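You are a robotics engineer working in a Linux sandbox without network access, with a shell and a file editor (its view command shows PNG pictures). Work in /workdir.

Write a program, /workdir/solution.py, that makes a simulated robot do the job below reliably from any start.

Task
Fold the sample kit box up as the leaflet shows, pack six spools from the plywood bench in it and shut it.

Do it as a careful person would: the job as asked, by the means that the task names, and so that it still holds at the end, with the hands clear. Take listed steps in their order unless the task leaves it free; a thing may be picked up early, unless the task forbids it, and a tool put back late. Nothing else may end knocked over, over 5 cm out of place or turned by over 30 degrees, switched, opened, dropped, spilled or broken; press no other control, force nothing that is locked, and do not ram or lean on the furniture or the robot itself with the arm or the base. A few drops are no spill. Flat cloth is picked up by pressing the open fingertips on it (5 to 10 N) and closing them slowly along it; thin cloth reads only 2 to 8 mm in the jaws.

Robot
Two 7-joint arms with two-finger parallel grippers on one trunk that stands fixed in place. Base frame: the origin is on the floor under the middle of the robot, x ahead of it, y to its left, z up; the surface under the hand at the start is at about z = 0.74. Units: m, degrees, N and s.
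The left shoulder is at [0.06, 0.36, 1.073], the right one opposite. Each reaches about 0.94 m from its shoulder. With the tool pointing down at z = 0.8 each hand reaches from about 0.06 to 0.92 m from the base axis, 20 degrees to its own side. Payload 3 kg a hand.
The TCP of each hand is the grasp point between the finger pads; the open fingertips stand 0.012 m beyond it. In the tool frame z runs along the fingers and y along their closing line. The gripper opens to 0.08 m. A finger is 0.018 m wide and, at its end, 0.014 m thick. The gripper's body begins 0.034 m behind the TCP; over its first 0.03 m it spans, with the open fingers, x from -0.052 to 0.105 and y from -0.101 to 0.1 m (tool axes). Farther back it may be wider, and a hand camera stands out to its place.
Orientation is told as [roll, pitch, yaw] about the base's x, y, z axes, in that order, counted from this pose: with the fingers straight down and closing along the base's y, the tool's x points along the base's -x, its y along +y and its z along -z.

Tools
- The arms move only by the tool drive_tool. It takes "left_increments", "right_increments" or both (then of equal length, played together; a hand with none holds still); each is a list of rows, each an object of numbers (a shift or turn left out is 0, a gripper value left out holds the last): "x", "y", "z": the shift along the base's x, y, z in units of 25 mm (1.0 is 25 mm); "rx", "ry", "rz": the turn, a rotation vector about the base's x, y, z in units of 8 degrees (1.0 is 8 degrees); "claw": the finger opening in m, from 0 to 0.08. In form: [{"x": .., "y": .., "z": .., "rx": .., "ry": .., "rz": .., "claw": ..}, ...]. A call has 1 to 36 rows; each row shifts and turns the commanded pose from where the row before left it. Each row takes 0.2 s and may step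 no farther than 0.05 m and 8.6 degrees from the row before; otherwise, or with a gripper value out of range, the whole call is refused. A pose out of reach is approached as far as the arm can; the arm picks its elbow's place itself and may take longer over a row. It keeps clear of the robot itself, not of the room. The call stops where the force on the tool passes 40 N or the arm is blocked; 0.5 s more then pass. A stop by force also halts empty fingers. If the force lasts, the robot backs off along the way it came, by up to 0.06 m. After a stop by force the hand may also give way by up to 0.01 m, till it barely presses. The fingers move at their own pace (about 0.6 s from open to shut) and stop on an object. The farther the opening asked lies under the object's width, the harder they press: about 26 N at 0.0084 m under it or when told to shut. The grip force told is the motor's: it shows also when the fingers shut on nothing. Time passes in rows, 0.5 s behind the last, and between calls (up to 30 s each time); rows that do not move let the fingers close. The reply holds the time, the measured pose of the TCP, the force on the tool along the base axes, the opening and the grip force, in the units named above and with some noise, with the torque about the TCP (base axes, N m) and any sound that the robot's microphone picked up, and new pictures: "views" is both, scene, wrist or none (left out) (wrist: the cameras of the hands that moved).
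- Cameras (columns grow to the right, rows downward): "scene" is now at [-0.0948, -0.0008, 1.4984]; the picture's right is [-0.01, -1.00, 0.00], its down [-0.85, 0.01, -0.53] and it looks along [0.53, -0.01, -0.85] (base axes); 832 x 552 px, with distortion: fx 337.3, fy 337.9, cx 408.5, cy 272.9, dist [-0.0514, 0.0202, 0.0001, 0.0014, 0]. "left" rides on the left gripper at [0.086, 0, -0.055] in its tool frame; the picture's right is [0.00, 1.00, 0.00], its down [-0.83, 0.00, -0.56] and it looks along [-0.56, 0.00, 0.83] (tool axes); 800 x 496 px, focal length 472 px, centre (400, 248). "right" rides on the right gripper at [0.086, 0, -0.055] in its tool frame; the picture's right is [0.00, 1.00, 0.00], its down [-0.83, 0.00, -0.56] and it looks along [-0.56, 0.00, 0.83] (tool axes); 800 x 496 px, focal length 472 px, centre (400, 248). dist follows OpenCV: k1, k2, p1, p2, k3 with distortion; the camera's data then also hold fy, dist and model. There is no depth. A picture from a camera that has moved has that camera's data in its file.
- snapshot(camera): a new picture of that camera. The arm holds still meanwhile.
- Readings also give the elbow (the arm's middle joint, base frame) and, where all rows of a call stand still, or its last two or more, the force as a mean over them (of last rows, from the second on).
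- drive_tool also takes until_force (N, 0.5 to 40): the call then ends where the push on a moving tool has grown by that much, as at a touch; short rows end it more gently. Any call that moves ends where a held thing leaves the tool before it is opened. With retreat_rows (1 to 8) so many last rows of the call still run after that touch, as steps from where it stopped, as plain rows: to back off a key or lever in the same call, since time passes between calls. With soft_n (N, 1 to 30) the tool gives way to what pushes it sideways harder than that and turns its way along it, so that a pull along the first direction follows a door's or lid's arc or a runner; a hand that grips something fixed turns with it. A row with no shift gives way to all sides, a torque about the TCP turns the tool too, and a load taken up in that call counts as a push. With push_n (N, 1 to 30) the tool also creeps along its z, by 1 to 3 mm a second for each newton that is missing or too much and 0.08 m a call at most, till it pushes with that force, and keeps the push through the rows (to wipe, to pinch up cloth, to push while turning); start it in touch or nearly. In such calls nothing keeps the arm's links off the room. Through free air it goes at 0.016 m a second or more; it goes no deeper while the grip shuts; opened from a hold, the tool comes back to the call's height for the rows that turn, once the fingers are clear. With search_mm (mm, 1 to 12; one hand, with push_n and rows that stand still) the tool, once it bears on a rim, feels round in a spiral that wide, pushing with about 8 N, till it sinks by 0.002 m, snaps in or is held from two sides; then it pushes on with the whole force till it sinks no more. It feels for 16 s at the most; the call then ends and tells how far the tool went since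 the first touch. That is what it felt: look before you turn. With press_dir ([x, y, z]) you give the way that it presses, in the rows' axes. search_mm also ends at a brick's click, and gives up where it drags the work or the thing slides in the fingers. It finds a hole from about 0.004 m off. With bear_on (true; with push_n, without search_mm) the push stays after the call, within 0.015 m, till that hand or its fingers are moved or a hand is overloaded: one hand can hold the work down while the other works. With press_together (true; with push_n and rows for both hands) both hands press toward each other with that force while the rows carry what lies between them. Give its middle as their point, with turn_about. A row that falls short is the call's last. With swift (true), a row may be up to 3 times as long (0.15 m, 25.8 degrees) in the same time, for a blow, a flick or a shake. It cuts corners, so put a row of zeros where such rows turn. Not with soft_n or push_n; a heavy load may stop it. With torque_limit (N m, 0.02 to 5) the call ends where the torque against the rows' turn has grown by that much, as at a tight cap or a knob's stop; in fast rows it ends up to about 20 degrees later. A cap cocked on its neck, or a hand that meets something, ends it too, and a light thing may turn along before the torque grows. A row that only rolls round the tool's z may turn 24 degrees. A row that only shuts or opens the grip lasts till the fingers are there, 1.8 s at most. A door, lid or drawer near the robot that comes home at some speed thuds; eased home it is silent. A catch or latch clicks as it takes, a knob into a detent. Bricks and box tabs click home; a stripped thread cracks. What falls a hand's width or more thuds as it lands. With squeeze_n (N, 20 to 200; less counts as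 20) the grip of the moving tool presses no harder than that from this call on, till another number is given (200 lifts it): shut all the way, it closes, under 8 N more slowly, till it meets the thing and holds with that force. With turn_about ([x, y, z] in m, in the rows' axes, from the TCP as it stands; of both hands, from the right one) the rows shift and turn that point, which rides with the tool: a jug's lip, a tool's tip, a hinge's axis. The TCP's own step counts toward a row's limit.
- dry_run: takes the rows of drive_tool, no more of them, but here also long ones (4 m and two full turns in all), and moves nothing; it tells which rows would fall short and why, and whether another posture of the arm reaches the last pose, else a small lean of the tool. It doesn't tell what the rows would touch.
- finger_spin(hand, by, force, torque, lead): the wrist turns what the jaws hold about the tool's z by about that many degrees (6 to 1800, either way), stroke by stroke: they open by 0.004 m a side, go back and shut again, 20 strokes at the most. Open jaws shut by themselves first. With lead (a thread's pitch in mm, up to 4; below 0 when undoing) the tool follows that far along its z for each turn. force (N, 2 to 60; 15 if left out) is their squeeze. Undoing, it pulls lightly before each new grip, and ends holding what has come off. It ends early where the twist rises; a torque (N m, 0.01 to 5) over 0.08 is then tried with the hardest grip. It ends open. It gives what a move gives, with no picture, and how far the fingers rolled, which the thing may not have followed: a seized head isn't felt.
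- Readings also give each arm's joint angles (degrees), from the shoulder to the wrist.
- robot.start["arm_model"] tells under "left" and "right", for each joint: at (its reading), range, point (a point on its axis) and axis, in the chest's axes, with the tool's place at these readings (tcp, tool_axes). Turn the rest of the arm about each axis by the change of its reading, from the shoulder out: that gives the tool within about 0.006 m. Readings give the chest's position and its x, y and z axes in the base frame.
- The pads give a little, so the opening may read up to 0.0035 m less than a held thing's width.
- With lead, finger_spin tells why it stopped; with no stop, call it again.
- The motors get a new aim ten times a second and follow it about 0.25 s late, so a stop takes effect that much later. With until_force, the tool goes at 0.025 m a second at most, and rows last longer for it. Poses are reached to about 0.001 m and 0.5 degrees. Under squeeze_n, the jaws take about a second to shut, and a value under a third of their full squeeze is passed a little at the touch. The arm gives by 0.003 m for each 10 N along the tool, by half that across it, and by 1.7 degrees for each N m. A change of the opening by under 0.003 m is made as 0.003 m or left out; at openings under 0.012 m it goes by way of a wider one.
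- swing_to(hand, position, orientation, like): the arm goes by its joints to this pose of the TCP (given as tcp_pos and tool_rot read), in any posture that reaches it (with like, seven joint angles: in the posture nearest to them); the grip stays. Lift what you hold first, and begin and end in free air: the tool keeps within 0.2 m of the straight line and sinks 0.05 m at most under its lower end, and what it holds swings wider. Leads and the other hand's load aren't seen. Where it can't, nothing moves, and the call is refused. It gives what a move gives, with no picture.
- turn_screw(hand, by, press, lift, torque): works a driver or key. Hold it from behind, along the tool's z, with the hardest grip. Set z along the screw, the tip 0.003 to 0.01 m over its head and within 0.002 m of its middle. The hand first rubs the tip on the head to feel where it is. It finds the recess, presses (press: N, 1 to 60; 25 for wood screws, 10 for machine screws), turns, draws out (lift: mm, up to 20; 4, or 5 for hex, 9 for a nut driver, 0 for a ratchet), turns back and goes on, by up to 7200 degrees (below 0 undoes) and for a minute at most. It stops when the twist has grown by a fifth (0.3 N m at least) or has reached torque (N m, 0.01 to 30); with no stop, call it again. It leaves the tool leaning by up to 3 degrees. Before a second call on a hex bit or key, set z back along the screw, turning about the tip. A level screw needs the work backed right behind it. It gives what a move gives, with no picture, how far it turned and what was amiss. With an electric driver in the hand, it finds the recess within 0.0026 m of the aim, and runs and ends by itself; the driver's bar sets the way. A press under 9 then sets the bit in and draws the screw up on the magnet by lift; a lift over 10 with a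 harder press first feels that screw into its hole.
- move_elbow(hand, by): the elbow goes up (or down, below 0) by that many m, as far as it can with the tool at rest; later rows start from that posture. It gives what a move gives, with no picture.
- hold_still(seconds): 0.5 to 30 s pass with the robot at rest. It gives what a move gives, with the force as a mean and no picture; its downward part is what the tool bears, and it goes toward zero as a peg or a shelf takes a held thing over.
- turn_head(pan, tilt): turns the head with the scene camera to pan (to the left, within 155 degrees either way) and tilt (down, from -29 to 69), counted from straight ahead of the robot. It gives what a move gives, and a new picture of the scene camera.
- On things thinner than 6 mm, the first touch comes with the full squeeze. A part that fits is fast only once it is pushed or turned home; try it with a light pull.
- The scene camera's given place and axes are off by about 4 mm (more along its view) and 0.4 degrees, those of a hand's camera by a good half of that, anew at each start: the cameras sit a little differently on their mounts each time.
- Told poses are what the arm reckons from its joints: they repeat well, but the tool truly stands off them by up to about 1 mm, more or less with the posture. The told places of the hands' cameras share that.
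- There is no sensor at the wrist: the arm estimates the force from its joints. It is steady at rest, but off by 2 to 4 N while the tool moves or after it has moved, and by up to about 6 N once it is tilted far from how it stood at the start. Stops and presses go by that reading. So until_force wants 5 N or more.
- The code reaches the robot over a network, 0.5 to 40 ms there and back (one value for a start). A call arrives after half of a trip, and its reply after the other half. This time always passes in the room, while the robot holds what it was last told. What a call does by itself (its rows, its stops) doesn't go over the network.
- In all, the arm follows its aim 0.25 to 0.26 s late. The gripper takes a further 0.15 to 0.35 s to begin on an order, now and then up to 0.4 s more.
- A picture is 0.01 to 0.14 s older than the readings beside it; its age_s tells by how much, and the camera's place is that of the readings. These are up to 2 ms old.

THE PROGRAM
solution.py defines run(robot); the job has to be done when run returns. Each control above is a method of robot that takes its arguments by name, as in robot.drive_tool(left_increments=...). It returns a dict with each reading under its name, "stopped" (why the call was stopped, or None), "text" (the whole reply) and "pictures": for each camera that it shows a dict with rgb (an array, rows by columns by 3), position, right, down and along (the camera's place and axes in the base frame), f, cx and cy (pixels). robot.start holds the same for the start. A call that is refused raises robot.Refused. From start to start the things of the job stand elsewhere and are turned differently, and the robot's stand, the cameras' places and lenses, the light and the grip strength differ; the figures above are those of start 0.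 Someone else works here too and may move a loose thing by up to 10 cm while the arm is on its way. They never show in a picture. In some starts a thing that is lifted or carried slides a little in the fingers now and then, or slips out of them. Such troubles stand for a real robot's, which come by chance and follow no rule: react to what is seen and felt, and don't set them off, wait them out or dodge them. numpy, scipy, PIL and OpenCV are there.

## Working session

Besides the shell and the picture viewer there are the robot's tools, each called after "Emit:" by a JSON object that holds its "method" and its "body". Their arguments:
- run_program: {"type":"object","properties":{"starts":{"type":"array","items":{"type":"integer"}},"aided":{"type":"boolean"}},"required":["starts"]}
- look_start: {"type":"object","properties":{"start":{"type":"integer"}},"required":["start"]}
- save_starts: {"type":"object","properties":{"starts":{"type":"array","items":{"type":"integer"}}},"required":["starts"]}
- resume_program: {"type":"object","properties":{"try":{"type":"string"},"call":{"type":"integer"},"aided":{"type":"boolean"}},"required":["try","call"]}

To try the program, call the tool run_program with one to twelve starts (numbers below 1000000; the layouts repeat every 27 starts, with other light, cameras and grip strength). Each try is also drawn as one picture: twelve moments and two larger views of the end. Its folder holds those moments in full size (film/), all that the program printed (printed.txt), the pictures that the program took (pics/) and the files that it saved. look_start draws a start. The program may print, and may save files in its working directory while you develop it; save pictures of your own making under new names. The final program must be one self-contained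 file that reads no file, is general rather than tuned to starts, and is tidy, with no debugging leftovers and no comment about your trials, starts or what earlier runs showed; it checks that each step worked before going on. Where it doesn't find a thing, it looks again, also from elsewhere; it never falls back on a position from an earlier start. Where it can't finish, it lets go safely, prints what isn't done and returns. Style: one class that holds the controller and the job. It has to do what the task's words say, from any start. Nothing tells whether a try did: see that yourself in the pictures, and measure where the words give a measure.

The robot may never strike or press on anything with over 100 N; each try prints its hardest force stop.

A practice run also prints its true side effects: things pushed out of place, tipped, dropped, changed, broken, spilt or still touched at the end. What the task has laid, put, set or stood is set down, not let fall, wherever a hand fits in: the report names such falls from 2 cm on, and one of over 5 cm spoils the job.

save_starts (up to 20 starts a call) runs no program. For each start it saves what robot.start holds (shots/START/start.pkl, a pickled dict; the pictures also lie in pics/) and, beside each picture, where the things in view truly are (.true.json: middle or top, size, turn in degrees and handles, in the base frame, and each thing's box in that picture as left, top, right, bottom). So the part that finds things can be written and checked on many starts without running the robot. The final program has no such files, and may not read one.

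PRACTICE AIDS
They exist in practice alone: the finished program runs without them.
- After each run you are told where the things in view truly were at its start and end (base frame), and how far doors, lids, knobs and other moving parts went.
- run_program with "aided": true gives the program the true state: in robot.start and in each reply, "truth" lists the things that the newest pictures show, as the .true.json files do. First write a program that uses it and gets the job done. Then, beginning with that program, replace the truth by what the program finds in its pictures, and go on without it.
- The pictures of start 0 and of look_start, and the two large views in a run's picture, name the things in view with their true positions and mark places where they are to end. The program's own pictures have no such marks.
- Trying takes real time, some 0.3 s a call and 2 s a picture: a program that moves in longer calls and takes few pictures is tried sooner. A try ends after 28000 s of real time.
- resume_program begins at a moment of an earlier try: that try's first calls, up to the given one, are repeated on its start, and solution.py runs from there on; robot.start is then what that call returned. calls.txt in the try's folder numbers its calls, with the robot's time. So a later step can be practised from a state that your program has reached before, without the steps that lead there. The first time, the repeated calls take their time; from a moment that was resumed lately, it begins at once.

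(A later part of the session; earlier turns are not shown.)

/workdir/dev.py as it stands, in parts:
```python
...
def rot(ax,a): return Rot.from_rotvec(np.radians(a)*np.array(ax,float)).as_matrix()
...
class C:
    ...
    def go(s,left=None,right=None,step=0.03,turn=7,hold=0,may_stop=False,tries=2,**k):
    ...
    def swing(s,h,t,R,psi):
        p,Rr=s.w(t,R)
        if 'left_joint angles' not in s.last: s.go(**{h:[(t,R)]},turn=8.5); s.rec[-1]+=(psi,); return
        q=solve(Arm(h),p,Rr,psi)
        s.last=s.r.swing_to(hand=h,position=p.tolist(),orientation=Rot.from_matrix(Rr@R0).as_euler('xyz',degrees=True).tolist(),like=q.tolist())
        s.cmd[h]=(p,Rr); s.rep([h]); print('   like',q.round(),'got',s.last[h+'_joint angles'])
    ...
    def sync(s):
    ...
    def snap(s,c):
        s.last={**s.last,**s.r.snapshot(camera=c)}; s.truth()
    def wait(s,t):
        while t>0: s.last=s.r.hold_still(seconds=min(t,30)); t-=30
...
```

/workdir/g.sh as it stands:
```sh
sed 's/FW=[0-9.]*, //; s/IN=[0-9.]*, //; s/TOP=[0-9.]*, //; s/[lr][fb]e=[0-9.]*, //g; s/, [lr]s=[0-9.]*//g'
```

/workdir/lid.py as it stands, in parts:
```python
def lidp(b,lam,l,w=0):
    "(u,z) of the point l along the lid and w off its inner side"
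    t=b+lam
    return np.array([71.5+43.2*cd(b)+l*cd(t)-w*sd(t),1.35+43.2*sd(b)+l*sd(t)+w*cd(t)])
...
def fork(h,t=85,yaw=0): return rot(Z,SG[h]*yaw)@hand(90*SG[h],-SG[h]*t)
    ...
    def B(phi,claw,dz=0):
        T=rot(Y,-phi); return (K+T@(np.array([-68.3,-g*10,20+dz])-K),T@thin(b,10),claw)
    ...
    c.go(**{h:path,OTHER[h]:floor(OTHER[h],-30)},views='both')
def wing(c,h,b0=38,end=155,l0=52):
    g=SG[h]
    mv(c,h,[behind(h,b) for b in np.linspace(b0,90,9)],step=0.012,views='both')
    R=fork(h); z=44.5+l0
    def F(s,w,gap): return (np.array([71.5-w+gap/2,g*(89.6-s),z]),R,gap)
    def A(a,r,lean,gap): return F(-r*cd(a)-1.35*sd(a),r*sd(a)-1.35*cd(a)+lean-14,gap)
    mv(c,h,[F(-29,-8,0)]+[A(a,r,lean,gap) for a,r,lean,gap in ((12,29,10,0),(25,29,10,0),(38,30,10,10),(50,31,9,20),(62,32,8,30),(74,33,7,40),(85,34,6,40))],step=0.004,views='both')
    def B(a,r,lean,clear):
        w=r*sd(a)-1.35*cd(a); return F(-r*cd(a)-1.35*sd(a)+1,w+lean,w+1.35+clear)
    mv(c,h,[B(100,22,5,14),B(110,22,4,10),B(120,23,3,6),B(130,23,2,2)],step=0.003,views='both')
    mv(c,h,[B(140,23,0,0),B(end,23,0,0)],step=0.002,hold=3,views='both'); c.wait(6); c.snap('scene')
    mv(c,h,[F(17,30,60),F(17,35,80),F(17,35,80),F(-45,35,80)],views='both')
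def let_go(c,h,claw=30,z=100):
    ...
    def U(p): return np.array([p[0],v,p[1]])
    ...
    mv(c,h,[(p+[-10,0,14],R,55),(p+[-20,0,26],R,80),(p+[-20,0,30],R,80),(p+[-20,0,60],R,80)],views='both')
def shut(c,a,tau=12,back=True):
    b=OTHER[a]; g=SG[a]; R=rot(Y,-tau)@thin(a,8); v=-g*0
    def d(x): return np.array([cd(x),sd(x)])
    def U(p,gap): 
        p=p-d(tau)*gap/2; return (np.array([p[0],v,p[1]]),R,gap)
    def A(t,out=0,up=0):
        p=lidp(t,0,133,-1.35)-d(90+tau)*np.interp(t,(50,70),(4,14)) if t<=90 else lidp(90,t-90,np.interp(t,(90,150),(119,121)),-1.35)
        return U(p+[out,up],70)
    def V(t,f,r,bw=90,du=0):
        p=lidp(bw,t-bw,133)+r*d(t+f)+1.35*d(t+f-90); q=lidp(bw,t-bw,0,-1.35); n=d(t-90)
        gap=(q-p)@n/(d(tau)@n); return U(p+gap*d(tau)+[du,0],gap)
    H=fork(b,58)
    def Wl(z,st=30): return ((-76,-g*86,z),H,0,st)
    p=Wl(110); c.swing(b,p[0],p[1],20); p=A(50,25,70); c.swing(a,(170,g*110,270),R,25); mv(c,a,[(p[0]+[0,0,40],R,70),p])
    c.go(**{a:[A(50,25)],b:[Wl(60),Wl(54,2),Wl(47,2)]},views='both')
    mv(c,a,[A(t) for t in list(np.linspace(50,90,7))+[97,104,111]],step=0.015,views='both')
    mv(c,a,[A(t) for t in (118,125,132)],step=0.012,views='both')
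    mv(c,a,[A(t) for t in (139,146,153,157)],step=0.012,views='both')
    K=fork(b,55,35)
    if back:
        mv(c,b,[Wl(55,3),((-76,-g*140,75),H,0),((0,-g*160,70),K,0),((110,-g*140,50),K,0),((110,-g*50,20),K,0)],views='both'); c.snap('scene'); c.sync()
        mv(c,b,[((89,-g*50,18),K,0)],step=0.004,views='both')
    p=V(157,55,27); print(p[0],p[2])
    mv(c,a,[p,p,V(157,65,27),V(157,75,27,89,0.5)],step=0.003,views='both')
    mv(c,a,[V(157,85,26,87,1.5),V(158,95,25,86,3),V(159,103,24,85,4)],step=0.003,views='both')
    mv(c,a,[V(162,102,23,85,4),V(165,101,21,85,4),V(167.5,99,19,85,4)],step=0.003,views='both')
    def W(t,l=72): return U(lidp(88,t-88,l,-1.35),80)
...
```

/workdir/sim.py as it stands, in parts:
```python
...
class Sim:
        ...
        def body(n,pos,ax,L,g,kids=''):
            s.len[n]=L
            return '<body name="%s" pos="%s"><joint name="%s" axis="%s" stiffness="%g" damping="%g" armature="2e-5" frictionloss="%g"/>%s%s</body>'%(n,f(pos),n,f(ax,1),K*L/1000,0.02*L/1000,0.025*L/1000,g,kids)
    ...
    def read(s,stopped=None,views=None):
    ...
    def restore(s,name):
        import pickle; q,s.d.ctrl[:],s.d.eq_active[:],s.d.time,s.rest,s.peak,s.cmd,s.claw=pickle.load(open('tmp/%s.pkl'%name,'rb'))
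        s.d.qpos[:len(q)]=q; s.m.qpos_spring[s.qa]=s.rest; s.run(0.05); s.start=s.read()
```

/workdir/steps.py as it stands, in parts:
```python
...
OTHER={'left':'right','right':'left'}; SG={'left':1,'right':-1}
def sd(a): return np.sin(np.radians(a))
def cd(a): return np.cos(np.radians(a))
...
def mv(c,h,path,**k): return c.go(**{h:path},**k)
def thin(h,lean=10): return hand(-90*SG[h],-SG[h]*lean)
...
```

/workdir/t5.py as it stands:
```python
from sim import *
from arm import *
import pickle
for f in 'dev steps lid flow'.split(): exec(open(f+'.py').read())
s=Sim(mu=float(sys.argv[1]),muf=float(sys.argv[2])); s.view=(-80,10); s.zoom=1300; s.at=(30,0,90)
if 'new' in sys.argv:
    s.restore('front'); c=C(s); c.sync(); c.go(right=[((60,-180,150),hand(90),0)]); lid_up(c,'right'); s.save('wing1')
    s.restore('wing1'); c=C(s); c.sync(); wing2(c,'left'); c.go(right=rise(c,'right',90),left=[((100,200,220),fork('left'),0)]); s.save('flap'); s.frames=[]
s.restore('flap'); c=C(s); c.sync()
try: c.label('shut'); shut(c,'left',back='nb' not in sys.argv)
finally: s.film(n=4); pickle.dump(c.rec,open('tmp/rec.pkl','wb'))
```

```bash
cd /workdir; python3 t5.py 0.5 1.0 new | sh g.sh | sed -n '16,36p'; cat runs/032_start0/printed.txt | sh g.sh | tail -16 | cut -c1-200
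```

```text
    BOX [0.3959, -0.0182, 0.7418] -82.35 t0.4, BW=47.0
t211.7 l tip[-68.3  10.   90. ] F[-0. -0.  0.] o30.0  
    BOX [0.3928, -0.0182, 0.7413] -82.07 t0.0, BW=46.5
== wing1
t214.4 l tip[-30.  12. 110.] F[ 0. -0.  0.] o30.0  
    BOX [0.3928, -0.0183, 0.7413] -82.07 t0.0, BW=46.6
t217.7 l tip[-30.   12.    3.4] F[ 0.   0.  20.7] o70.0 r tip[ 168.4 -110.    63.3] F[ 0.  -0.1 -0.1] o-2.1  
    BOX [0.3918, -0.0152, 0.7412] -80.97 t0.0, BW=46.3
t220.2 r tip[  80.2 -110.1   95.4] F[ 2.8 -0.5 -2.2] o-2.2 (l F[-1.  0. 21.])  
    BOX [0.3916, -0.0153, 0.7413] -81.06 t0.1, BW=89.4, LID=6.5, rlw=6.0
t223.9 r tip[ 66.4 -94.8  95.5] F[ 3.8 -4.3 -2.8] o39.4 (l F[-3.  2. 21.])  
    BOX [0.3918, -0.0154, 0.7413] -81.08 t0.1, BW=90.7, LID=6.5, rlw=77.0
t226.2 r tip[ 62.3 -76.9  96.5] F[  2.2 -10.4  -0. ] o21.5 (l F[-1.  6. 21.])  
    BOX [0.3924, -0.0144, 0.7413] -80.7 t0.1, BW=88.7, LID=6.7, rlw=117.6
t228.3 r tip[ 68.1 -70.6  96.7] F[  7.1 -11.    0.7] o17.3 (l F[-2. 11. 21.])  
    BOX [0.3939, -0.0119, 0.7413] -78.15 t0.1, BW=90.9, LID=2.8, rlw=126.0
    BOX [0.3922, -0.0102, 0.7413] -77.03 t0.1, BW=90.9, LID=3.5, rlw=127.5
t236.3 r tip[  76.5 -134.6   96.5] F[-0.  0. -0.] o80.0 (l F[-1.  1. 21.])  
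    BOX [0.393, -0.0096, 0.7412] -76.39 t0.0, BW=50.1, rlw=76.8
== swap
t239.9 l tip[ 70. 200. 190.] F[0.1 0.1 0. ] o-2.1 r tip[  60. -190.  170.] F[ 0. -0. -0.] o70.0  
t245.7 l tip[-11.6  20.1 109.9] F[-0.8  2.1 -0.1] o30.4 148 hand/l6
   like [-14.  23.  59. 139. -48.  34.  89.] got [-11.3, 21.9, 56.7, 138.9, -45.4, 32.7, 87.5]
    BOX [0.401, -0.02, 0.742] -83.0 t0, LID=0.7, rlw=1.4
t249.2 l tip[-11.9  19.8   3.9] F[-1.4  8.1 30.3] o70.4 r tip[ 167.9 -110.6   63.7] F[-0.7 -0.9  0. ] o0.0 128 l7/hand
    BOX [0.399, -0.016, 0.741] -82.0 t0, BW=44.2, LID=0.6, rlw=1.4
t251.7 r tip[  79.7 -110.1   96.8] F[ 1.5 -0.3 -0.1] o0.0 133 hand/l7
    BOX [0.399, -0.017, 0.741] -82.0 t0, BW=90.6, LID=6.0, rlw=2.9
t255.5 r tip[ 65.1 -96.2  97.1] F[-1.  -2.8  2.6] o39.4 116 hand/l7
    BOX [0.398, -0.018, 0.741] -83.0 t0, BW=87.1, LID=9.2, rlw=78.2
t257.8 r tip[ 61.6 -78.3  96.8] F[ 0.1 -4.7  2. ] o22.4 97 hand/l7
    BOX [0.398, -0.018, 0.741] -83.0 t0, BW=85.5, LID=6.2, rlw=119.2
t259.9 r tip[ 67.3 -72.5  96.9] F[ 0.8 -5.4  0.7] o13.4 96 hand/l7
    BOX [0.398, -0.018, 0.741] -82.0 t0, BW=86.6, LID=3.4, rlw=144.8
    BOX [0.398, -0.017, 0.741] -82.0 t0, BW=87.0, FLAP=-1.4, LID=3.4, rlw=144.9
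t268.2 r tip[  75.3 -134.1   97. ] F[-0.6  1.7  0. ] o80.0 154 hand/l7
    BOX [0.398, -0.017, 0.741] -82.0 t0, BW=42.7, rlw=85.3
```

```bash
cd /workdir; python3 - <<'EOF'
s=open('lid.py').read()
i=s.index("    mv(c,h,[B(100,22,5,14)"); j=s.index("    mv(c,h,[F(17,30,60)")
s=s[:i]+'''    p=B(130,29,-4,1)
    mv(c,h,[B(100,23,4,12),B(110,25,2,8),B(120,27,-1,4),p],step=0.003,views='both')
    mv(c,h,[(p[0],R,x) for x in np.linspace(22,2.8+18*np.tan(np.radians(180-end)),4)],hold=3,views='both'); c.wait(6); c.snap('scene')
'''+s[j:]
s=s.replace("def wing(c,h,b0=38,end=155,l0=52)","def wing(c,h,b0=38,end=156,l0=52)")
open('lid.py','w').write(s)
EOF
(python3 t5.py 0.5 1.0 new | sh g.sh > tmp/o1.txt; sed -n '24,34p' tmp/o1.txt; tail -48 tmp/o1.txt)
```

```text
t220.2 r tip[  80.2 -110.1   95.4] F[ 2.8 -0.5 -2.2] o-2.2 (l F[-1.  0. 21.])  
    BOX [0.3916, -0.0153, 0.7413] -81.06 t0.1, BW=89.4, LID=6.5, rlw=6.0
t223.9 r tip[ 66.4 -94.8  95.5] F[ 3.8 -4.3 -2.8] o39.4 (l F[-3.  2. 21.])  
    BOX [0.3918, -0.0154, 0.7413] -81.08 t0.1, BW=90.7, LID=6.5, rlw=77.0
t226.2 r tip[ 65.5 -72.8  96.7] F[ 1.9 -8.8  0.6] o25.1 (l F[-0.  6. 21.])  
    BOX [0.3925, -0.0144, 0.7412] -80.76 t0.1, BW=86.1, LID=6.8, rlw=123.4
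t228.1 r tip[ 66.  -69.9  96.7] F[5.  5.6 0.7] o15.6 (l F[-4.  1. 21.])  
    BOX [0.3915, -0.0134, 0.7413] -79.68 t0.1, BW=90.7, LID=0.5, rlw=135.4
    BOX [0.3915, -0.0125, 0.7413] -79.23 t0.1, BW=90.7, LID=1.9, rlw=136.7
t236.1 r tip[  76.5 -134.6   96.5] F[-0.  0. -0.] o80.0 (l F[-0. -2. 21.])  
    BOX [0.3914, -0.0105, 0.7412] -78.38 t0.0, BW=50.0, LID=-0.5, rlw=81.6
    BOX [0.3925, -0.0127, 0.7412] -78.62 t0.0, BW=50.3, FLAP=52.4, LID=-0.9, llw=-0.6, rlw=81.0
    BOX [0.3925, -0.0127, 0.7412] -78.62 t0.0, BW=50.3, FLAP=52.4, LID=-0.9, llw=-0.6, rlw=81.0
t286.1 l tip[ 80.1 110.1  95.5] F[ 2.3  0.5 -1.9] o-2.2 (r F[-1. -1. 21.])  
    BOX [0.3922, -0.0125, 0.7413] -78.39 t0.1, BW=89.3, FLAP=52.5, LID=5.6, llw=4.0, rlw=80.9
t289.8 l tip[66.6 95.1 95.3] F[ 4.8  5.8 -3.3] o39.2 (r F[-3. -3. 22.])  
    BOX [0.3921, -0.0124, 0.7426] -78.39 t1.2, BW=90.9, FLAP=52.9, LID=8.8, llw=81.7, rlw=81.1
t292.0 l tip[65.4 72.5 96.8] F[1.3 7.8 0.8] o25.5 (r F[ 2. -9. 21.])  
    BOX [0.392, -0.0148, 0.7412] -77.95 t0.1, BW=82.6, FLAP=52.3, LID=6.0, llw=125.9, rlw=80.9
t293.9 l tip[65.8 70.2 97. ] F[ 3.7 -4.1  1.4] o14.3 (r F[-1. -3. 21.])  
    BOX [0.3918, -0.0152, 0.7412] -78.86 t0.1, BW=88.1, FLAP=52.8, LID=2.1, llw=145.7, rlw=81.2
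    BOX [0.3916, -0.0159, 0.7412] -79.27 t0.1, BW=88.3, FLAP=52.8, LID=1.9, llw=145.2, rlw=81.2
t301.9 l tip[ 76.5 134.6  96.5] F[ 0. -0. -0.] o80.0 (r F[-1.  1. 21.])  
    BOX [0.392, -0.0168, 0.7412] -79.78 t0.0, BW=50.1, FLAP=52.7, llw=87.8, rlw=81.2
t304.0 l tip[100. 200. 220.] F[ 0. -0.  0.] o-2.1 r tip[-29.9 -11.3  90. ] F[0. 0. 0.] o70.0  
== shut
t307.2 r tip[-76. -86. 110.] F[-0. -0. -0.] o70.0  
t311.9 l tip[170. 110. 270.] F[ 0.1 -0.   0. ] o-2.1  
t313.6 l tip[177.4   0.  194.3] F[-0.  0. -0.] o70.0  
t316.1 l tip[177.4   0.  124.3] F[0.  0.  0.1] o70.0 r tip[-75.5 -86.3  51.6] F[ 2.4 -1.5 12.8] o-2.0  
    BOX [0.3923, -0.0169, 0.7413] -79.62 t0.1, BW=49.4, FLAP=53.0, LID=-0.7, llw=87.8, rlw=81.2
t320.2 l tip[ -4.1   0.1 150.2] F[1.4 0.6 1.9] o70.3 (r F[ 1. -2. 12.])  
    BOX [0.3918, -0.0168, 0.7416] -79.51 t0.3, BW=90.8, FLAP=53.2, LID=19.2, llw=87.8, rlw=81.2
t321.9 l tip[-41.7   0.  129.5] F[2.8 0.1 5. ] o70.6 (r F[ 1. -2. 12.])  
    BOX [0.3917, -0.0168, 0.742] -79.48 t0.6, BW=90.8, FLAP=53.2, LID=39.6, llw=87.8, rlw=81.1
t323.8 l tip[-73.6   2.   90.6] F[-1.1  9.6 13.1] o70.3 (r F[  2. -20.   7.])  
    BOX [0.3929, -0.0134, 0.7447] -78.74 t2.8, BW=91.0, FLAP=53.6, LID=63.7, llw=88.7, rlw=10.9
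t328.1 r tip[110.2 -50.6  20.3] F[ 1.7 -3.5  0.8] o-2.1  
    BOX [0.3096, 0.0349, 0.7415] -51.28 t0.1, BW=89.5, FLAP=53.2, LID=57.6, llw=88.8, rlw=30.1
    BOX [0.3096, 0.0349, 0.7415] -51.28 t0.1, BW=89.5, FLAP=53.2, LID=57.6, llw=88.8, rlw=30.1
t335.4 r tip[ 97.2 -59.4  18. ] F[ 55.7 -55.8  -1.1] o-2.1 (l F[-49.  39.  37.])  
    BOX [0.2613, 0.0295, 0.7412] -41.78 t0.1, BW=88.7, FLAP=80.9, LID=47.9, llw=89.4, rlw=64.1
[-55.19029077   0.          87.4671575 ] 39.56364935612555
t341.3 l tip[-45.2  -0.6  87.7] F[-6.3 -3.2 18.4] o64.2  
    BOX [0.2136, 0.052, 0.7614] -21.9 t12.0, BW=90.7, FLAP=71.6, LID=65.4, llw=89.4, rlw=16.8
t343.4 l tip[-28.2  -0.2  81.7] F[-7.5 -1.3 23.2] o64.7  
    BOX [0.2281, 0.0668, 0.7598] -23.79 t9.8, BW=86.4, FLAP=68.0, LID=70.4, llw=89.4, rlw=20.4
t345.1 l tip[-30.7  -0.3  72.9] F[-11.9  -1.8  37.3] o66.4  
    BOX [0.2294, 0.072, 0.7553] -25.39 t7.1, BW=85.8, FLAP=63.9, LID=71.8, llw=87.8, rlw=2.6
t346.6 l tip[-35.3   0.1  57.7] F[ 3.7 -0.  17.8] o81.2  
    BOX [0.2419, 0.0805, 0.7413] -26.08 t0.1, BW=88.1, FLAP=39.6, LID=76.4, llw=87.6, rlw=-14.5
t348.7 l tip[-36.4  -0.1  49.4] F[ 4.4 -1.  43.1] o81.8 (r F[ -4.  -4. -15.])  
    BOX [0.2426, 0.0821, 0.7413] -26.53 t0.1, BW=87.5, FLAP=32.4, LID=82.1, llw=87.4, rlw=-33.1
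t358.5 r tip[ 110. -150.   70.] F[ 0.1 -0.1 -0. ] o-2.1 (l F[-5.  0. 15.])  
    BOX [0.242, 0.0861, 0.7428] -26.03 t0.9, BW=88.5, FLAP=5.6, LID=89.6, llw=87.2, rlw=-2.5
t361.2 l tip[-27.7   0.1  74.4] F[0.1 0.7 2.7] o80.0  
    BOX [0.2445, 0.0854, 0.7463] -27.05 t3.1, BW=87.6, FLAP=52.0, LID=67.5, llw=87.3, rlw=25.5
    BOX [0.2446, 0.0854, 0.7463] -27.02 t3.0, BW=87.6, FLAP=52.0, LID=67.5, llw=87.3, rlw=25.4
hits left_body/right_body@185.8 FLAP/left_body@314.3 right_body/rlw@323.0 LID/left_body@330.3 right_conn/table@347.5
```

```bash
cd /workdir; python3 - <<'EOF'
s=open('lid.py').read()
i=s.index("    mv(c,h,[(p[0],R,x) for x in"); j=s.index("    mv(c,h,[F(17,30,60)")
s=s[:i]+'''    mv(c,h,[(p[0],R,x) for x in (22,16,10,0,0)],views='both')
'''+s[j:]
open('lid.py','w').write(s)
EOF
(python3 t5.py 0.5 1.0 new | sh g.sh > tmp/o1.txt; sed -n '28,33p' tmp/o1.txt; tail -42 tmp/o1.txt)
```

```text
t226.2 r tip[ 65.5 -72.8  96.7] F[ 1.9 -8.8  0.6] o25.1 (l F[-0.  6. 21.])  
    BOX [0.3925, -0.0144, 0.7412] -80.76 t0.1, BW=86.1, LID=6.8, rlw=123.4
t227.7 r tip[ 67.  -71.   96.6] F[9.6 0.1 0.5] o3.8 (l F[-8.  4. 21.])  
    BOX [0.3909, -0.0141, 0.7412] -80.44 t0.1, BW=91.0, LID=4.0, rlw=177.6
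t229.4 r tip[  76.5 -134.6   96.5] F[ 0.  0. -0.] o80.0 (l F[-3.  1. 21.])  
    BOX [0.392, -0.014, 0.7412] -79.86 t0.0, BW=49.2, rlw=96.4
    BOX [0.3925, -0.0164, 0.7426] -80.05 t1.1, BW=90.9, FLAP=53.2, LID=8.8, llw=81.6, rlw=96.4
t285.4 l tip[65.4 72.5 96.8] F[1.3 7.7 0.8] o25.5 (r F[ 2. -9. 21.])  
    BOX [0.3923, -0.0188, 0.7412] -79.61 t0.1, BW=82.5, FLAP=52.5, LID=6.0, llw=125.8, rlw=96.3
t286.9 l tip[66.9 71.6 97.2] F[8.7 2.7 2. ] o2.5 (r F[-2. -5. 21.])  
    BOX [0.3917, -0.019, 0.7412] -79.96 t0.1, BW=90.9, FLAP=52.7, LID=0.7, llw=179.1, rlw=96.4
t288.6 l tip[ 76.5 134.6  96.5] F[ 0. -0. -0.] o80.0 (r F[-1. -2. 21.])  
    BOX [0.3918, -0.0185, 0.7412] -80.03 t0.0, BW=49.9, FLAP=52.7, llw=98.1, rlw=96.4
t290.7 l tip[100. 200. 220.] F[ 0. -0.  0.] o-2.1 r tip[-29.8 -11.6  90. ] F[0. 0. 0.] o70.0  
== shut
t293.8 r tip[-76. -86. 110.] F[-0. -0. -0.] o70.0  
t298.5 l tip[170. 110. 270.] F[ 0.1 -0.   0. ] o-2.1  
t300.2 l tip[177.4   0.  194.3] F[-0.  0. -0.] o70.0  
t302.7 l tip[177.4   0.  124.3] F[0. 0. 0.] o70.0 r tip[-75.6 -86.3  51.5] F[ 1.9 -1.6 12.7] o-2.0  
    BOX [0.392, -0.0185, 0.7413] -79.86 t0.1, BW=49.4, FLAP=53.2, LID=-0.8, llw=98.0, rlw=96.4
t306.8 l tip[ -4.1   0.1 150.2] F[1.4 0.6 1.8] o70.3 (r F[ 1. -2. 12.])  
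    BOX [0.3916, -0.0184, 0.7415] -79.77 t0.3, BW=90.8, FLAP=53.8, LID=19.2, llw=98.0, rlw=96.4
t308.5 l tip[-42.   -0.  128.3] F[ 1.2 -0.1  1.7] o70.3 (r F[ 1. -2. 12.])  
    BOX [0.3915, -0.0185, 0.7416] -79.8 t0.3, BW=90.8, FLAP=53.7, LID=40.4, llw=98.0, rlw=96.4
t310.4 l tip[-73.3   0.1  86.4] F[1.3 0.6 1.6] o70.3 (r F[ 0. -2. 12.])  
    BOX [0.3911, -0.0182, 0.7417] -79.76 t0.4, BW=90.8, FLAP=53.7, LID=65.8, llw=98.0, rlw=96.4
t314.7 r tip[110. -50.  20.] F[ 0. -0.  0.] o-2.1  
    BOX [0.3478, 0.0356, 0.7413] -63.27 t0.0, BW=90.3, FLAP=53.0, LID=62.8, llw=97.8, rlw=96.3
    BOX [0.3478, 0.0356, 0.7413] -63.27 t0.0, BW=90.3, FLAP=53.0, LID=62.8, llw=97.8, rlw=96.3
t320.2 r tip[ 88.5 -51.9  17.1] F[  0.4 -12.5  -3.3] o-2.1 (l F[-0. 11.  6.])  
    BOX [0.2832, 0.0611, 0.7603] -45.24 t11.7, BW=86.1, FLAP=54.5, LID=62.8, llw=98.0, rlw=129.7
[-55.19029077   0.          87.4671575 ] 39.56364935612555
t325.1 l tip[-45.   -0.2  88.2] F[-5.7 -2.6 20.2] o61.0  
    BOX [0.2417, 0.0887, 0.7792] -28.08 t19.2, BW=86.1, FLAP=64.2, LID=70.2, llw=98.4, rlw=96.3
t327.2 l tip[-30.   -0.4  86.1] F[-17.   -5.3  35.9] o60.8  
    BOX [0.2539, 0.0951, 0.7792] -27.11 t19.6, BW=85.8, FLAP=64.1, LID=70.6, llw=98.2, rlw=94.8
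t328.9 l tip[-33.5  -0.4  79.1] F[-26.5  -7.7  54.8] o61.5  
    BOX [0.2506, 0.096, 0.7758] -26.11 t19.2, BW=85.5, FLAP=62.0, LID=71.3, llw=99.8, rlw=94.3
t330.4 l tip[-36.5  -0.1  51.8] F[ 0.2 -0.7  1.6] o80.0  
    BOX [0.2591, 0.1118, 0.7413] -27.52 t0.0, BW=88.3, FLAP=53.1, LID=71.0, llw=98.2, rlw=94.8
t332.5 l tip[-38.3  -0.1  34.5] F[-0.9 -0.8  1.9] o80.0  
    BOX [0.2595, 0.115, 0.7413] -27.21 t0.0, BW=87.7, FLAP=53.0, LID=79.4, llw=98.1, rlw=94.8
t342.3 r tip[ 110. -150.   70.] F[ 0.1 -0.1 -0. ] o-2.1  
    BOX [0.2596, 0.1151, 0.7413] -27.22 t0.0, BW=87.6, FLAP=53.1, LID=79.5, llw=98.2, rlw=94.8
t345.0 l tip[-27.8   0.   73.7] F[ 0.2 -0.   0.8] o80.0  
    BOX [0.2596, 0.1151, 0.7413] -27.16 t0.0, BW=85.2, FLAP=53.3, LID=62.1, llw=98.1, rlw=94.9
    BOX [0.2596, 0.1151, 0.7413] -27.16 t0.0, BW=85.2, FLAP=53.3, LID=62.1, llw=98.1, rlw=94.9
hits left_body/right_body@185.8 FLAP/left_body@300.9 right_body/rlw@313.7 right_body/rs@316.7 left_f0/right_body@319.4 LID/left_cam@320.3 LID/left_body@330.9
```

```bash
cd /workdir; sed -i 's/K=fork(b,55,35)/K=fork(b,55,-30)/' lid.py; python3 t5.py 0.5 1.0 | sh g.sh | tail -24
```

```text
t310.4 l tip[-73.3  -0.   86.4] F[ 1.3 -0.2  1.6] o70.3 (r F[ 0. -3. 12.])  
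    BOX [0.3913, -0.0179, 0.7433] -79.59 t1.6, BW=90.8, FLAP=53.0, LID=65.8, llw=96.6, rlw=94.8
t314.5 r tip[110. -50.  20.] F[0.1 0.1 0. ] o-2.1  
    BOX [0.3907, -0.0179, 0.7431] -79.48 t1.4, BW=90.8, FLAP=52.9, LID=65.8, llw=96.6, rlw=94.7
    BOX [0.3907, -0.0179, 0.7431] -79.48 t1.4, BW=90.8, FLAP=52.9, LID=65.8, llw=96.6, rlw=94.7
t316.2 r tip[ 89. -50.  18.] F[-0. -0.  0.] o-2.1  
    BOX [0.3907, -0.0179, 0.7431] -79.48 t1.4, BW=90.8, FLAP=52.8, LID=65.9, llw=96.6, rlw=94.7
[-55.19029077   0.          87.4671575 ] 39.56364935612555
t319.1 l tip[-44.7  -0.   81.7] F[-2.  -0.1  1.9] o47.5  
    BOX [0.3918, -0.017, 0.7413] -78.62 t0.0, BW=86.7, FLAP=68.7, LID=70.9, llw=96.6, rlw=94.8
t321.2 l tip[-29.9   1.   76.8] F[-14.6   4.8  10. ] o47.2 (r F[15. -2. -0.])  
    BOX [0.3943, -0.0155, 0.7452] -79.36 t3.2, BW=86.6, FLAP=91.3, LID=74.2, llw=96.7, rlw=94.5
t322.9 l tip[-31.9   1.2  62.9] F[-14.4   5.9   9.7] o50.4 (r F[14. -1.  2.])  
    BOX [0.395, -0.0143, 0.7413] -79.15 t0.1, BW=87.0, FLAP=90.5, LID=78.6, llw=96.5, rlw=94.2
t324.4 l tip[-36.7  -0.   51.8] F[-0.9  0.   1.4] o80.0  
    BOX [0.3935, -0.0145, 0.7413] -79.33 t0.0, BW=90.5, FLAP=64.8, LID=79.4, llw=96.5, rlw=94.3
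t326.5 l tip[-38.6   1.6  45.5] F[-3.6  7.4 32.6] o81.1  
    BOX [0.393, -0.0131, 0.7412] -79.16 t0.0, BW=91.1, FLAP=59.8, LID=82.1, llw=96.9, rlw=93.9
t336.3 r tip[ 110. -150.   70.] F[-0.1 -0.  -0. ] o-2.1 (l F[-3.  5. 32.])  
    BOX [0.3934, -0.0135, 0.7412] -79.25 t0.0, BW=91.1, FLAP=59.4, LID=82.2, llw=97.2, rlw=93.7
t339.0 l tip[-27.9   0.   73.8] F[-0.6  0.2  1.1] o80.0  
    BOX [0.4001, -0.0134, 0.7413] -79.53 t0.0, BW=87.1, FLAP=61.8, LID=74.7, llw=97.2, rlw=93.8
    BOX [0.4002, -0.0134, 0.7413] -79.53 t0.0, BW=87.1, FLAP=61.8, LID=74.6, llw=97.2, rlw=93.8
hits FLAP/left_body@300.9 BW/right_body@316.4
```

View /workdir/tmp/a.png

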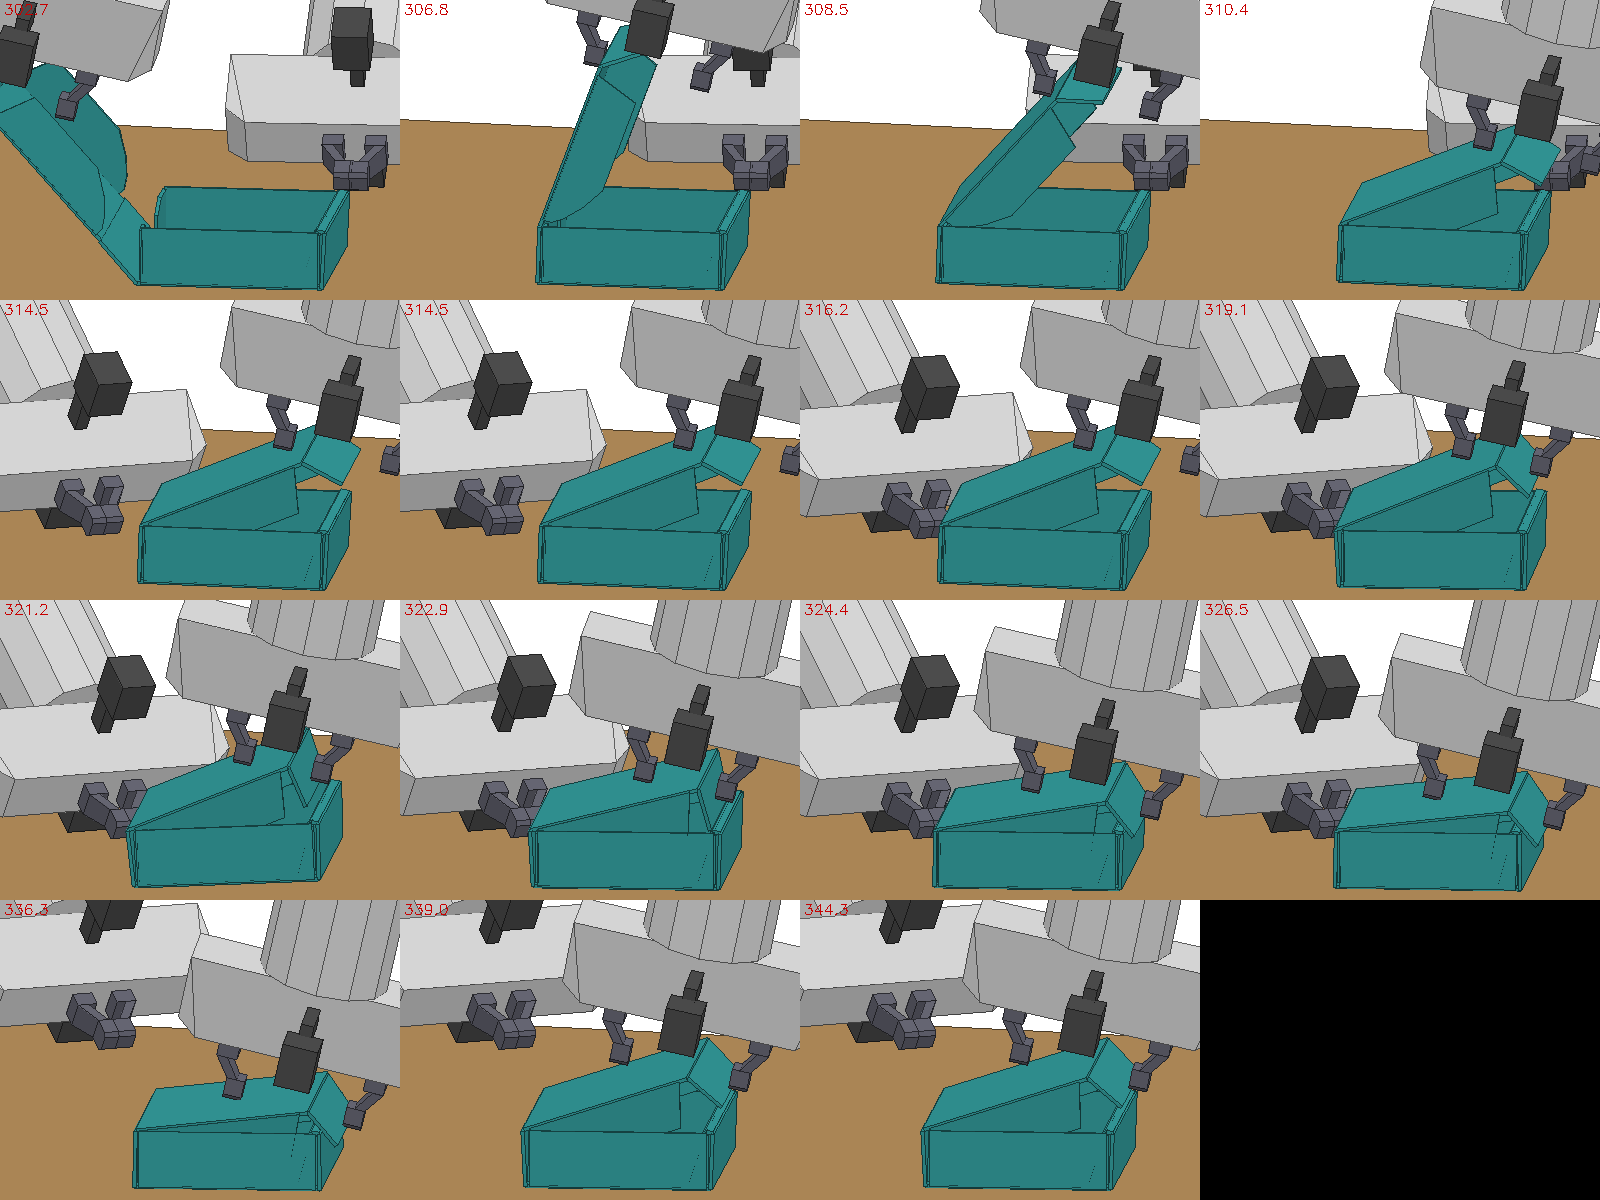

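```bash
cd /workdir; python3 - <<'EOF'
s=open('lid.py').read()
i=s.index("    K=fork(b,55,-30)")
s=s[:i]+'''    K=fork(b,62,-12)
    mv(c,b,[Wl(55,3),((-76,-g*140,75),H,0),((0,-g*160,70),K,0),((105,-g*140,55),K,0),((105,-g*66,37),K,0)],views='both'); c.snap('scene'); c.sync()
    def Bk(d): return ((87-d,-g*66,37),K,0)
    mv(c,b,[Bk(0)],step=0.004,views='both')
    p=V(157,55,27)
    mv(c,a,[p,p,V(157,65,27),V(157,75,27,90,1)],step=0.003,views='both')
    c.go(**{a:[V(157,85,26,90,2),V(158,95,25,90,3),V(159,108,24,90,4)],b:[Bk(1),Bk(2),Bk(3)]},step=0.003,views='both')
    mv(c,a,[V(162,108,23,90,4),V(165,107,21,90,4),V(167.5,105,19,90,4)],step=0.003,views='both')
    def W(t,l=72): return U(lidp(90,t-90,l,-1.35),80)
    c.go(**{a:[W(168),W(168),W(169)],b:[Bk(1)]},step=0.004,views='both')
    mv(c,a,[W(t) for t in (172,176,180,183)],step=0.003,views='both'); c.wait(8)
    mv(c,b,[Bk(-15),((105,-g*150,70),K,0)],views='both')
    mv(c,a,[W(178),W(170),W(150)],step=0.005,views='both'); c.wait(5); c.snap('scene')
'''
s=s.replace("v=-g*0\n","v=-g*25\n")
open('lid.py','w').write(s)
s=open('t5.py').read()
s=s.replace("s.restore('flap');","s.m.body_mass[s.m.body('box').id]+=0.1; s.restore('flap');")
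open('t5.py','w').write(s)
EOF
python3 t5.py 0.5 1.0 | sh g.sh | tail -22; python3 t5.py 0.3 0.6 | sh g.sh | tail -18
```

```text
    BOX [0.3923, -0.0177, 0.7413] -79.38 t0.1, BW=90.9, FLAP=-32.1, LID=64.5, llw=96.6, rlw=94.8
t314.1 r tip[105. -66.  37.] F[0. 0. 0.] o-2.1  
    BOX [0.3933, -0.0187, 0.7413] -81.1 t0.0, BW=90.7, FLAP=53.2, LID=66.3, llw=96.5, rlw=94.8
    BOX [0.3933, -0.0187, 0.7413] -81.1 t0.0, BW=90.7, FLAP=53.2, LID=66.3, llw=96.5, rlw=94.8
t315.6 r tip[ 87. -66.  37.] F[-0. -0.  0.] o-2.1  
    BOX [0.3933, -0.0187, 0.7413] -81.1 t0.0, BW=90.7, FLAP=53.2, LID=66.3, llw=96.5, rlw=94.8
t318.7 l tip[-45.1 -25.   81.7] F[-2.6 -0.   2.1] o47.6  
    BOX [0.3928, -0.0198, 0.7413] -82.44 t0.0, BW=86.7, FLAP=71.2, LID=71.0, llw=96.6, rlw=94.8
t320.4 l tip[-32.  -24.3  76.3] F[-14.4   3.2   9.3] o46.4 r tip[ 87.  -67.   37.3] F[15.2 -4.9  1. ] o-2.6  
    BOX [0.3942, -0.0187, 0.7413] -82.55 t0.0, BW=87.1, FLAP=101.4, LID=70.2, llw=96.5, rlw=94.8
t322.1 l tip[-33.7 -24.4  62.8] F[-13.3   2.9   9.6] o50.1 (r F[13. -3.  4.])  
    BOX [0.3944, -0.0184, 0.7413] -82.42 t0.1, BW=88.1, FLAP=99.2, LID=77.0, llw=96.5, rlw=94.8
t323.6 l tip[-37.9 -24.6  53.5] F[0.3 1.9 6.1] o80.7 r tip[ 86. -66.  37.] F[-0. -0. -0.] o-2.1  
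    BOX [0.3937, -0.018, 0.7413] -82.45 t0.0, BW=90.8, FLAP=72.8, LID=76.3, llw=96.5, rlw=94.8
t325.7 l tip[-39.  -21.6  47.1] F[ 0.1 16.8 36.9] o82.0  
    BOX [0.3935, -0.016, 0.7412] -82.75 t0.1, BW=91.3, FLAP=69.7, LID=79.3, llw=96.8, rlw=94.4
t335.5 r tip[ 105. -150.   70.] F[-0. -0. -0.] o-2.1 (l F[-1. 18. 36.])  
    BOX [0.3936, -0.0163, 0.7412] -83.12 t0.1, BW=91.3, FLAP=69.6, LID=79.4, llw=97.7, rlw=93.7
t338.2 l tip[-29.6 -25.   73.8] F[-1.2  0.1  1.2] o80.1  
    BOX [0.3994, -0.0182, 0.7413] -82.87 t0.0, BW=86.8, FLAP=70.2, LID=72.3, llw=97.5, rlw=94.0
    BOX [0.3994, -0.0182, 0.7413] -82.81 t0.0, BW=86.1, FLAP=55.5, LID=66.9, llw=97.6, rlw=94.0
hits FLAP/left_cam@301.1 FLAP/left_body@304.0
t315.6 r tip[ 87. -66.  37.] F[-0. -0.  0.] o-2.1  
    BOX [0.3939, -0.0178, 0.7413] -80.39 t0.0, BW=90.7, FLAP=53.2, LID=66.5, llw=96.6, rlw=94.8
t318.7 l tip[-45.1 -25.   81.7] F[-2.6  0.   2.1] o47.6  
    BOX [0.3937, -0.0195, 0.7413] -82.01 t0.0, BW=86.7, FLAP=70.8, LID=71.1, llw=96.6, rlw=94.8
t320.4 l tip[-31.1 -24.5  74.7] F[-9.4  2.3  4.9] o46.6 r tip[ 85.8 -66.8  37.2] F[ 9.6 -4.1  0.7] o-2.4  
    BOX [0.3946, -0.0188, 0.7413] -82.34 t0.0, BW=87.9, FLAP=106.2, LID=70.0, llw=96.5, rlw=94.9
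t322.1 l tip[-33.4 -24.5  61.9] F[-11.2   2.2   7.2] o50.1 (r F[11. -4.  2.])  
    BOX [0.3949, -0.0185, 0.7413] -82.28 t0.0, BW=87.8, FLAP=100.9, LID=77.9, llw=96.4, rlw=94.9
t323.6 l tip[-38.1 -24.1  54.2] F[-0.7  4.3  8. ] o80.7 r tip[ 86. -66.  37.] F[-0. -0. -0.] o-2.1  
    BOX [0.3938, -0.0177, 0.7413] -82.6 t0.0, BW=90.6, FLAP=74.0, LID=75.9, llw=96.5, rlw=94.9
t325.7 l tip[-40.3 -23.3  46.4] F[-5.2  7.9 35. ] o81.6  
    BOX [0.3938, -0.0172, 0.7412] -82.87 t0.0, BW=91.3, FLAP=65.5, LID=80.8, llw=96.7, rlw=94.6
t335.5 r tip[ 105. -150.   70.] F[-0. -0. -0.] o-2.1 (l F[-6.  7. 34.])  
    BOX [0.3941, -0.0173, 0.7412] -82.88 t0.0, BW=91.2, FLAP=64.6, LID=81.0, llw=96.9, rlw=94.4
t338.2 l tip[-29.6 -25.   73.8] F[-1.2 -0.1  1.2] o80.1  
    BOX [0.4, -0.0172, 0.7413] -82.8 t0.0, BW=86.8, FLAP=70.5, LID=73.0, llw=97.0, rlw=94.4
    BOX [0.4, -0.0172, 0.7413] -82.8 t0.0, BW=86.8, FLAP=70.5, LID=73.0, llw=97.0, rlw=94.4
hits FLAP/left_cam@301.1 FLAP/left_body@303.4
```

```bash
cd /workdir; python3 - <<'EOF'
s=open('lid.py').read()
i=s.index("def shut")
s=s[:i]+'''def shut(c,a,G=48):
    b=OTHER[a]; g=SG[a]; v=-g*20
    def d(x): return np.array([cd(x),sd(x)])
    def U(p,gap,tau): 
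        p=p-d(tau)*gap/2; return (np.array([p[0],v,p[1]]),rot(Y,-tau)@thin(a,0),gap)
    def A(t,out=0,up=0):
        p=lidp(t,0,133,-1.35)-d(90)*np.interp(t,(50,70),(3,14)) if t<=90 else lidp(90,t-90,np.interp(t,(90,150),(119,115)),-1.35)
        return U(p+[out,up],70,np.interp(t,(120,157),(0,4)))
    def V(t,f,r,du=0,dz=0):
        p=lidp(90,t-90,133)+r*d(t+f)+1.35*d(t+f-90); q=lidp(90,t-90,0,-1.35)
        tau=np.degrees(np.arcsin((q-p)@d(t-90)/G))+t-180
        return U(p+G*d(tau)+[du,dz],G,tau)
    H=fork(b,58)
    def Wl(z,st=30): return ((-76,-g*86,z),H,0,st)
    p=Wl(110); c.swing(b,p[0],p[1],20); p=A(50,25,70); c.swing(a,(170,g*110,270),p[1],25); mv(c,a,[(p[0]+[0,0,40],p[1],70),p])
    c.go(**{a:[A(50,25)],b:[Wl(60),Wl(54,2),Wl(47,2)]},views='both')
    mv(c,a,[A(t) for t in list(np.linspace(50,90,7))+[97,104,111,118,125,132]],step=0.012,views='both')
    mv(c,a,[A(t) for t in (139,146,153,157)],step=0.012,views='both')
    K=fork(b,62,-12)
    mv(c,b,[Wl(55,3),((-76,-g*140,75),H,0),((0,-g*160,70),K,0),((105,-g*140,55),K,0),((105,-g*66,37),K,0)]); c.snap('scene'); c.sync()
    def Bk(d): return ((87-d,-g*66,37),K,0)
    mv(c,b,[Bk(0)],step=0.004)
    p=V(157,55,27)
    mv(c,a,[p,p,V(157,65,27),V(157,75,27,1)],step=0.003,views='both')
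    c.go(**{a:[V(157,85,26,2),V(158,95,25,3,-1),V(159,108,24,4,-2)],b:[Bk(1),Bk(2),Bk(3)]},step=0.003,views='both')
    p=V(168,105,19,4,-2); print(p)
    mv(c,a,[V(162,108,23,4,-2),V(165,107,21,4,-2),p],step=0.003,views='both')
    c.go(**{a:[(p[0]+[-12,0,0],p[1],G),(p[0]+[-26,0,0],p[1],G)],b:[Bk(1)]},step=0.004,views='both')
    def W(z): return ((p[0][0]-26,v,z),p[1],G)
    z=44.5-G/2*p[1][2,1]*np.sign(p[1][2,1])
    mv(c,a,[W(z-5)],step=0.003,views='both'); c.wait(8)
    mv(c,b,[Bk(-15),((105,-g*150,70),K,0)],views='both')
    mv(c,a,[W(z+5),W(z+15),W(z+50)],step=0.005,views='both'); c.wait(5); c.snap('scene')
'''
open('lid.py','w').write(s)
EOF
python3 t5.py 0.5 1.0 | sh g.sh | tail -28; python3 t5.py 0.3 0.6 | sh g.sh | tail -20
```

```text
== shut
== shutTraceback (most recent call last):
  File "/workdir/t5.py", line 10, in <module>
    try: c.label('shut'); shut(c,'left',back='nb' not in sys.argv)
                          ~~~~^^^^^^^^^^^^^^^^^^^^^^^^^^^^^^^^^^^^
TypeError: shut() got an unexpected keyword argument 'back'

During handling of the above exception, another exception occurred:

Traceback (most recent call last):
  File "/workdir/t5.py", line 11, in <module>
    finally: s.film(n=4); pickle.dump(c.rec,open('tmp/rec.pkl','wb'))
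             ~~~~~~^^^^^
  File "/workdir/sim.py", line 145, in film
    F=list(frames or s.frames); F+=[F[0]*0]*(-len(F)%n)
                                    ~^^^
IndexError: list index out of range
Traceback (most recent call last):
  File "/workdir/t5.py", line 10, in <module>
    try: c.label('shut'); shut(c,'left',back='nb' not in sys.argv)
                          ~~~~^^^^^^^^^^^^^^^^^^^^^^^^^^^^^^^^^^^^
TypeError: shut() got an unexpected keyword argument 'back'

During handling of the above exception, another exception occurred:

Traceback (most recent call last):
  File "/workdir/t5.py", line 11, in <module>
    finally: s.film(n=4); pickle.dump(c.rec,open('tmp/rec.pkl','wb'))
             ~~~~~~^^^^^
  File "/workdir/sim.py", line 145, in film
    F=list(frames or s.frames); F+=[F[0]*0]*(-len(F)%n)
                                    ~^^^
IndexError: list index out of range
```

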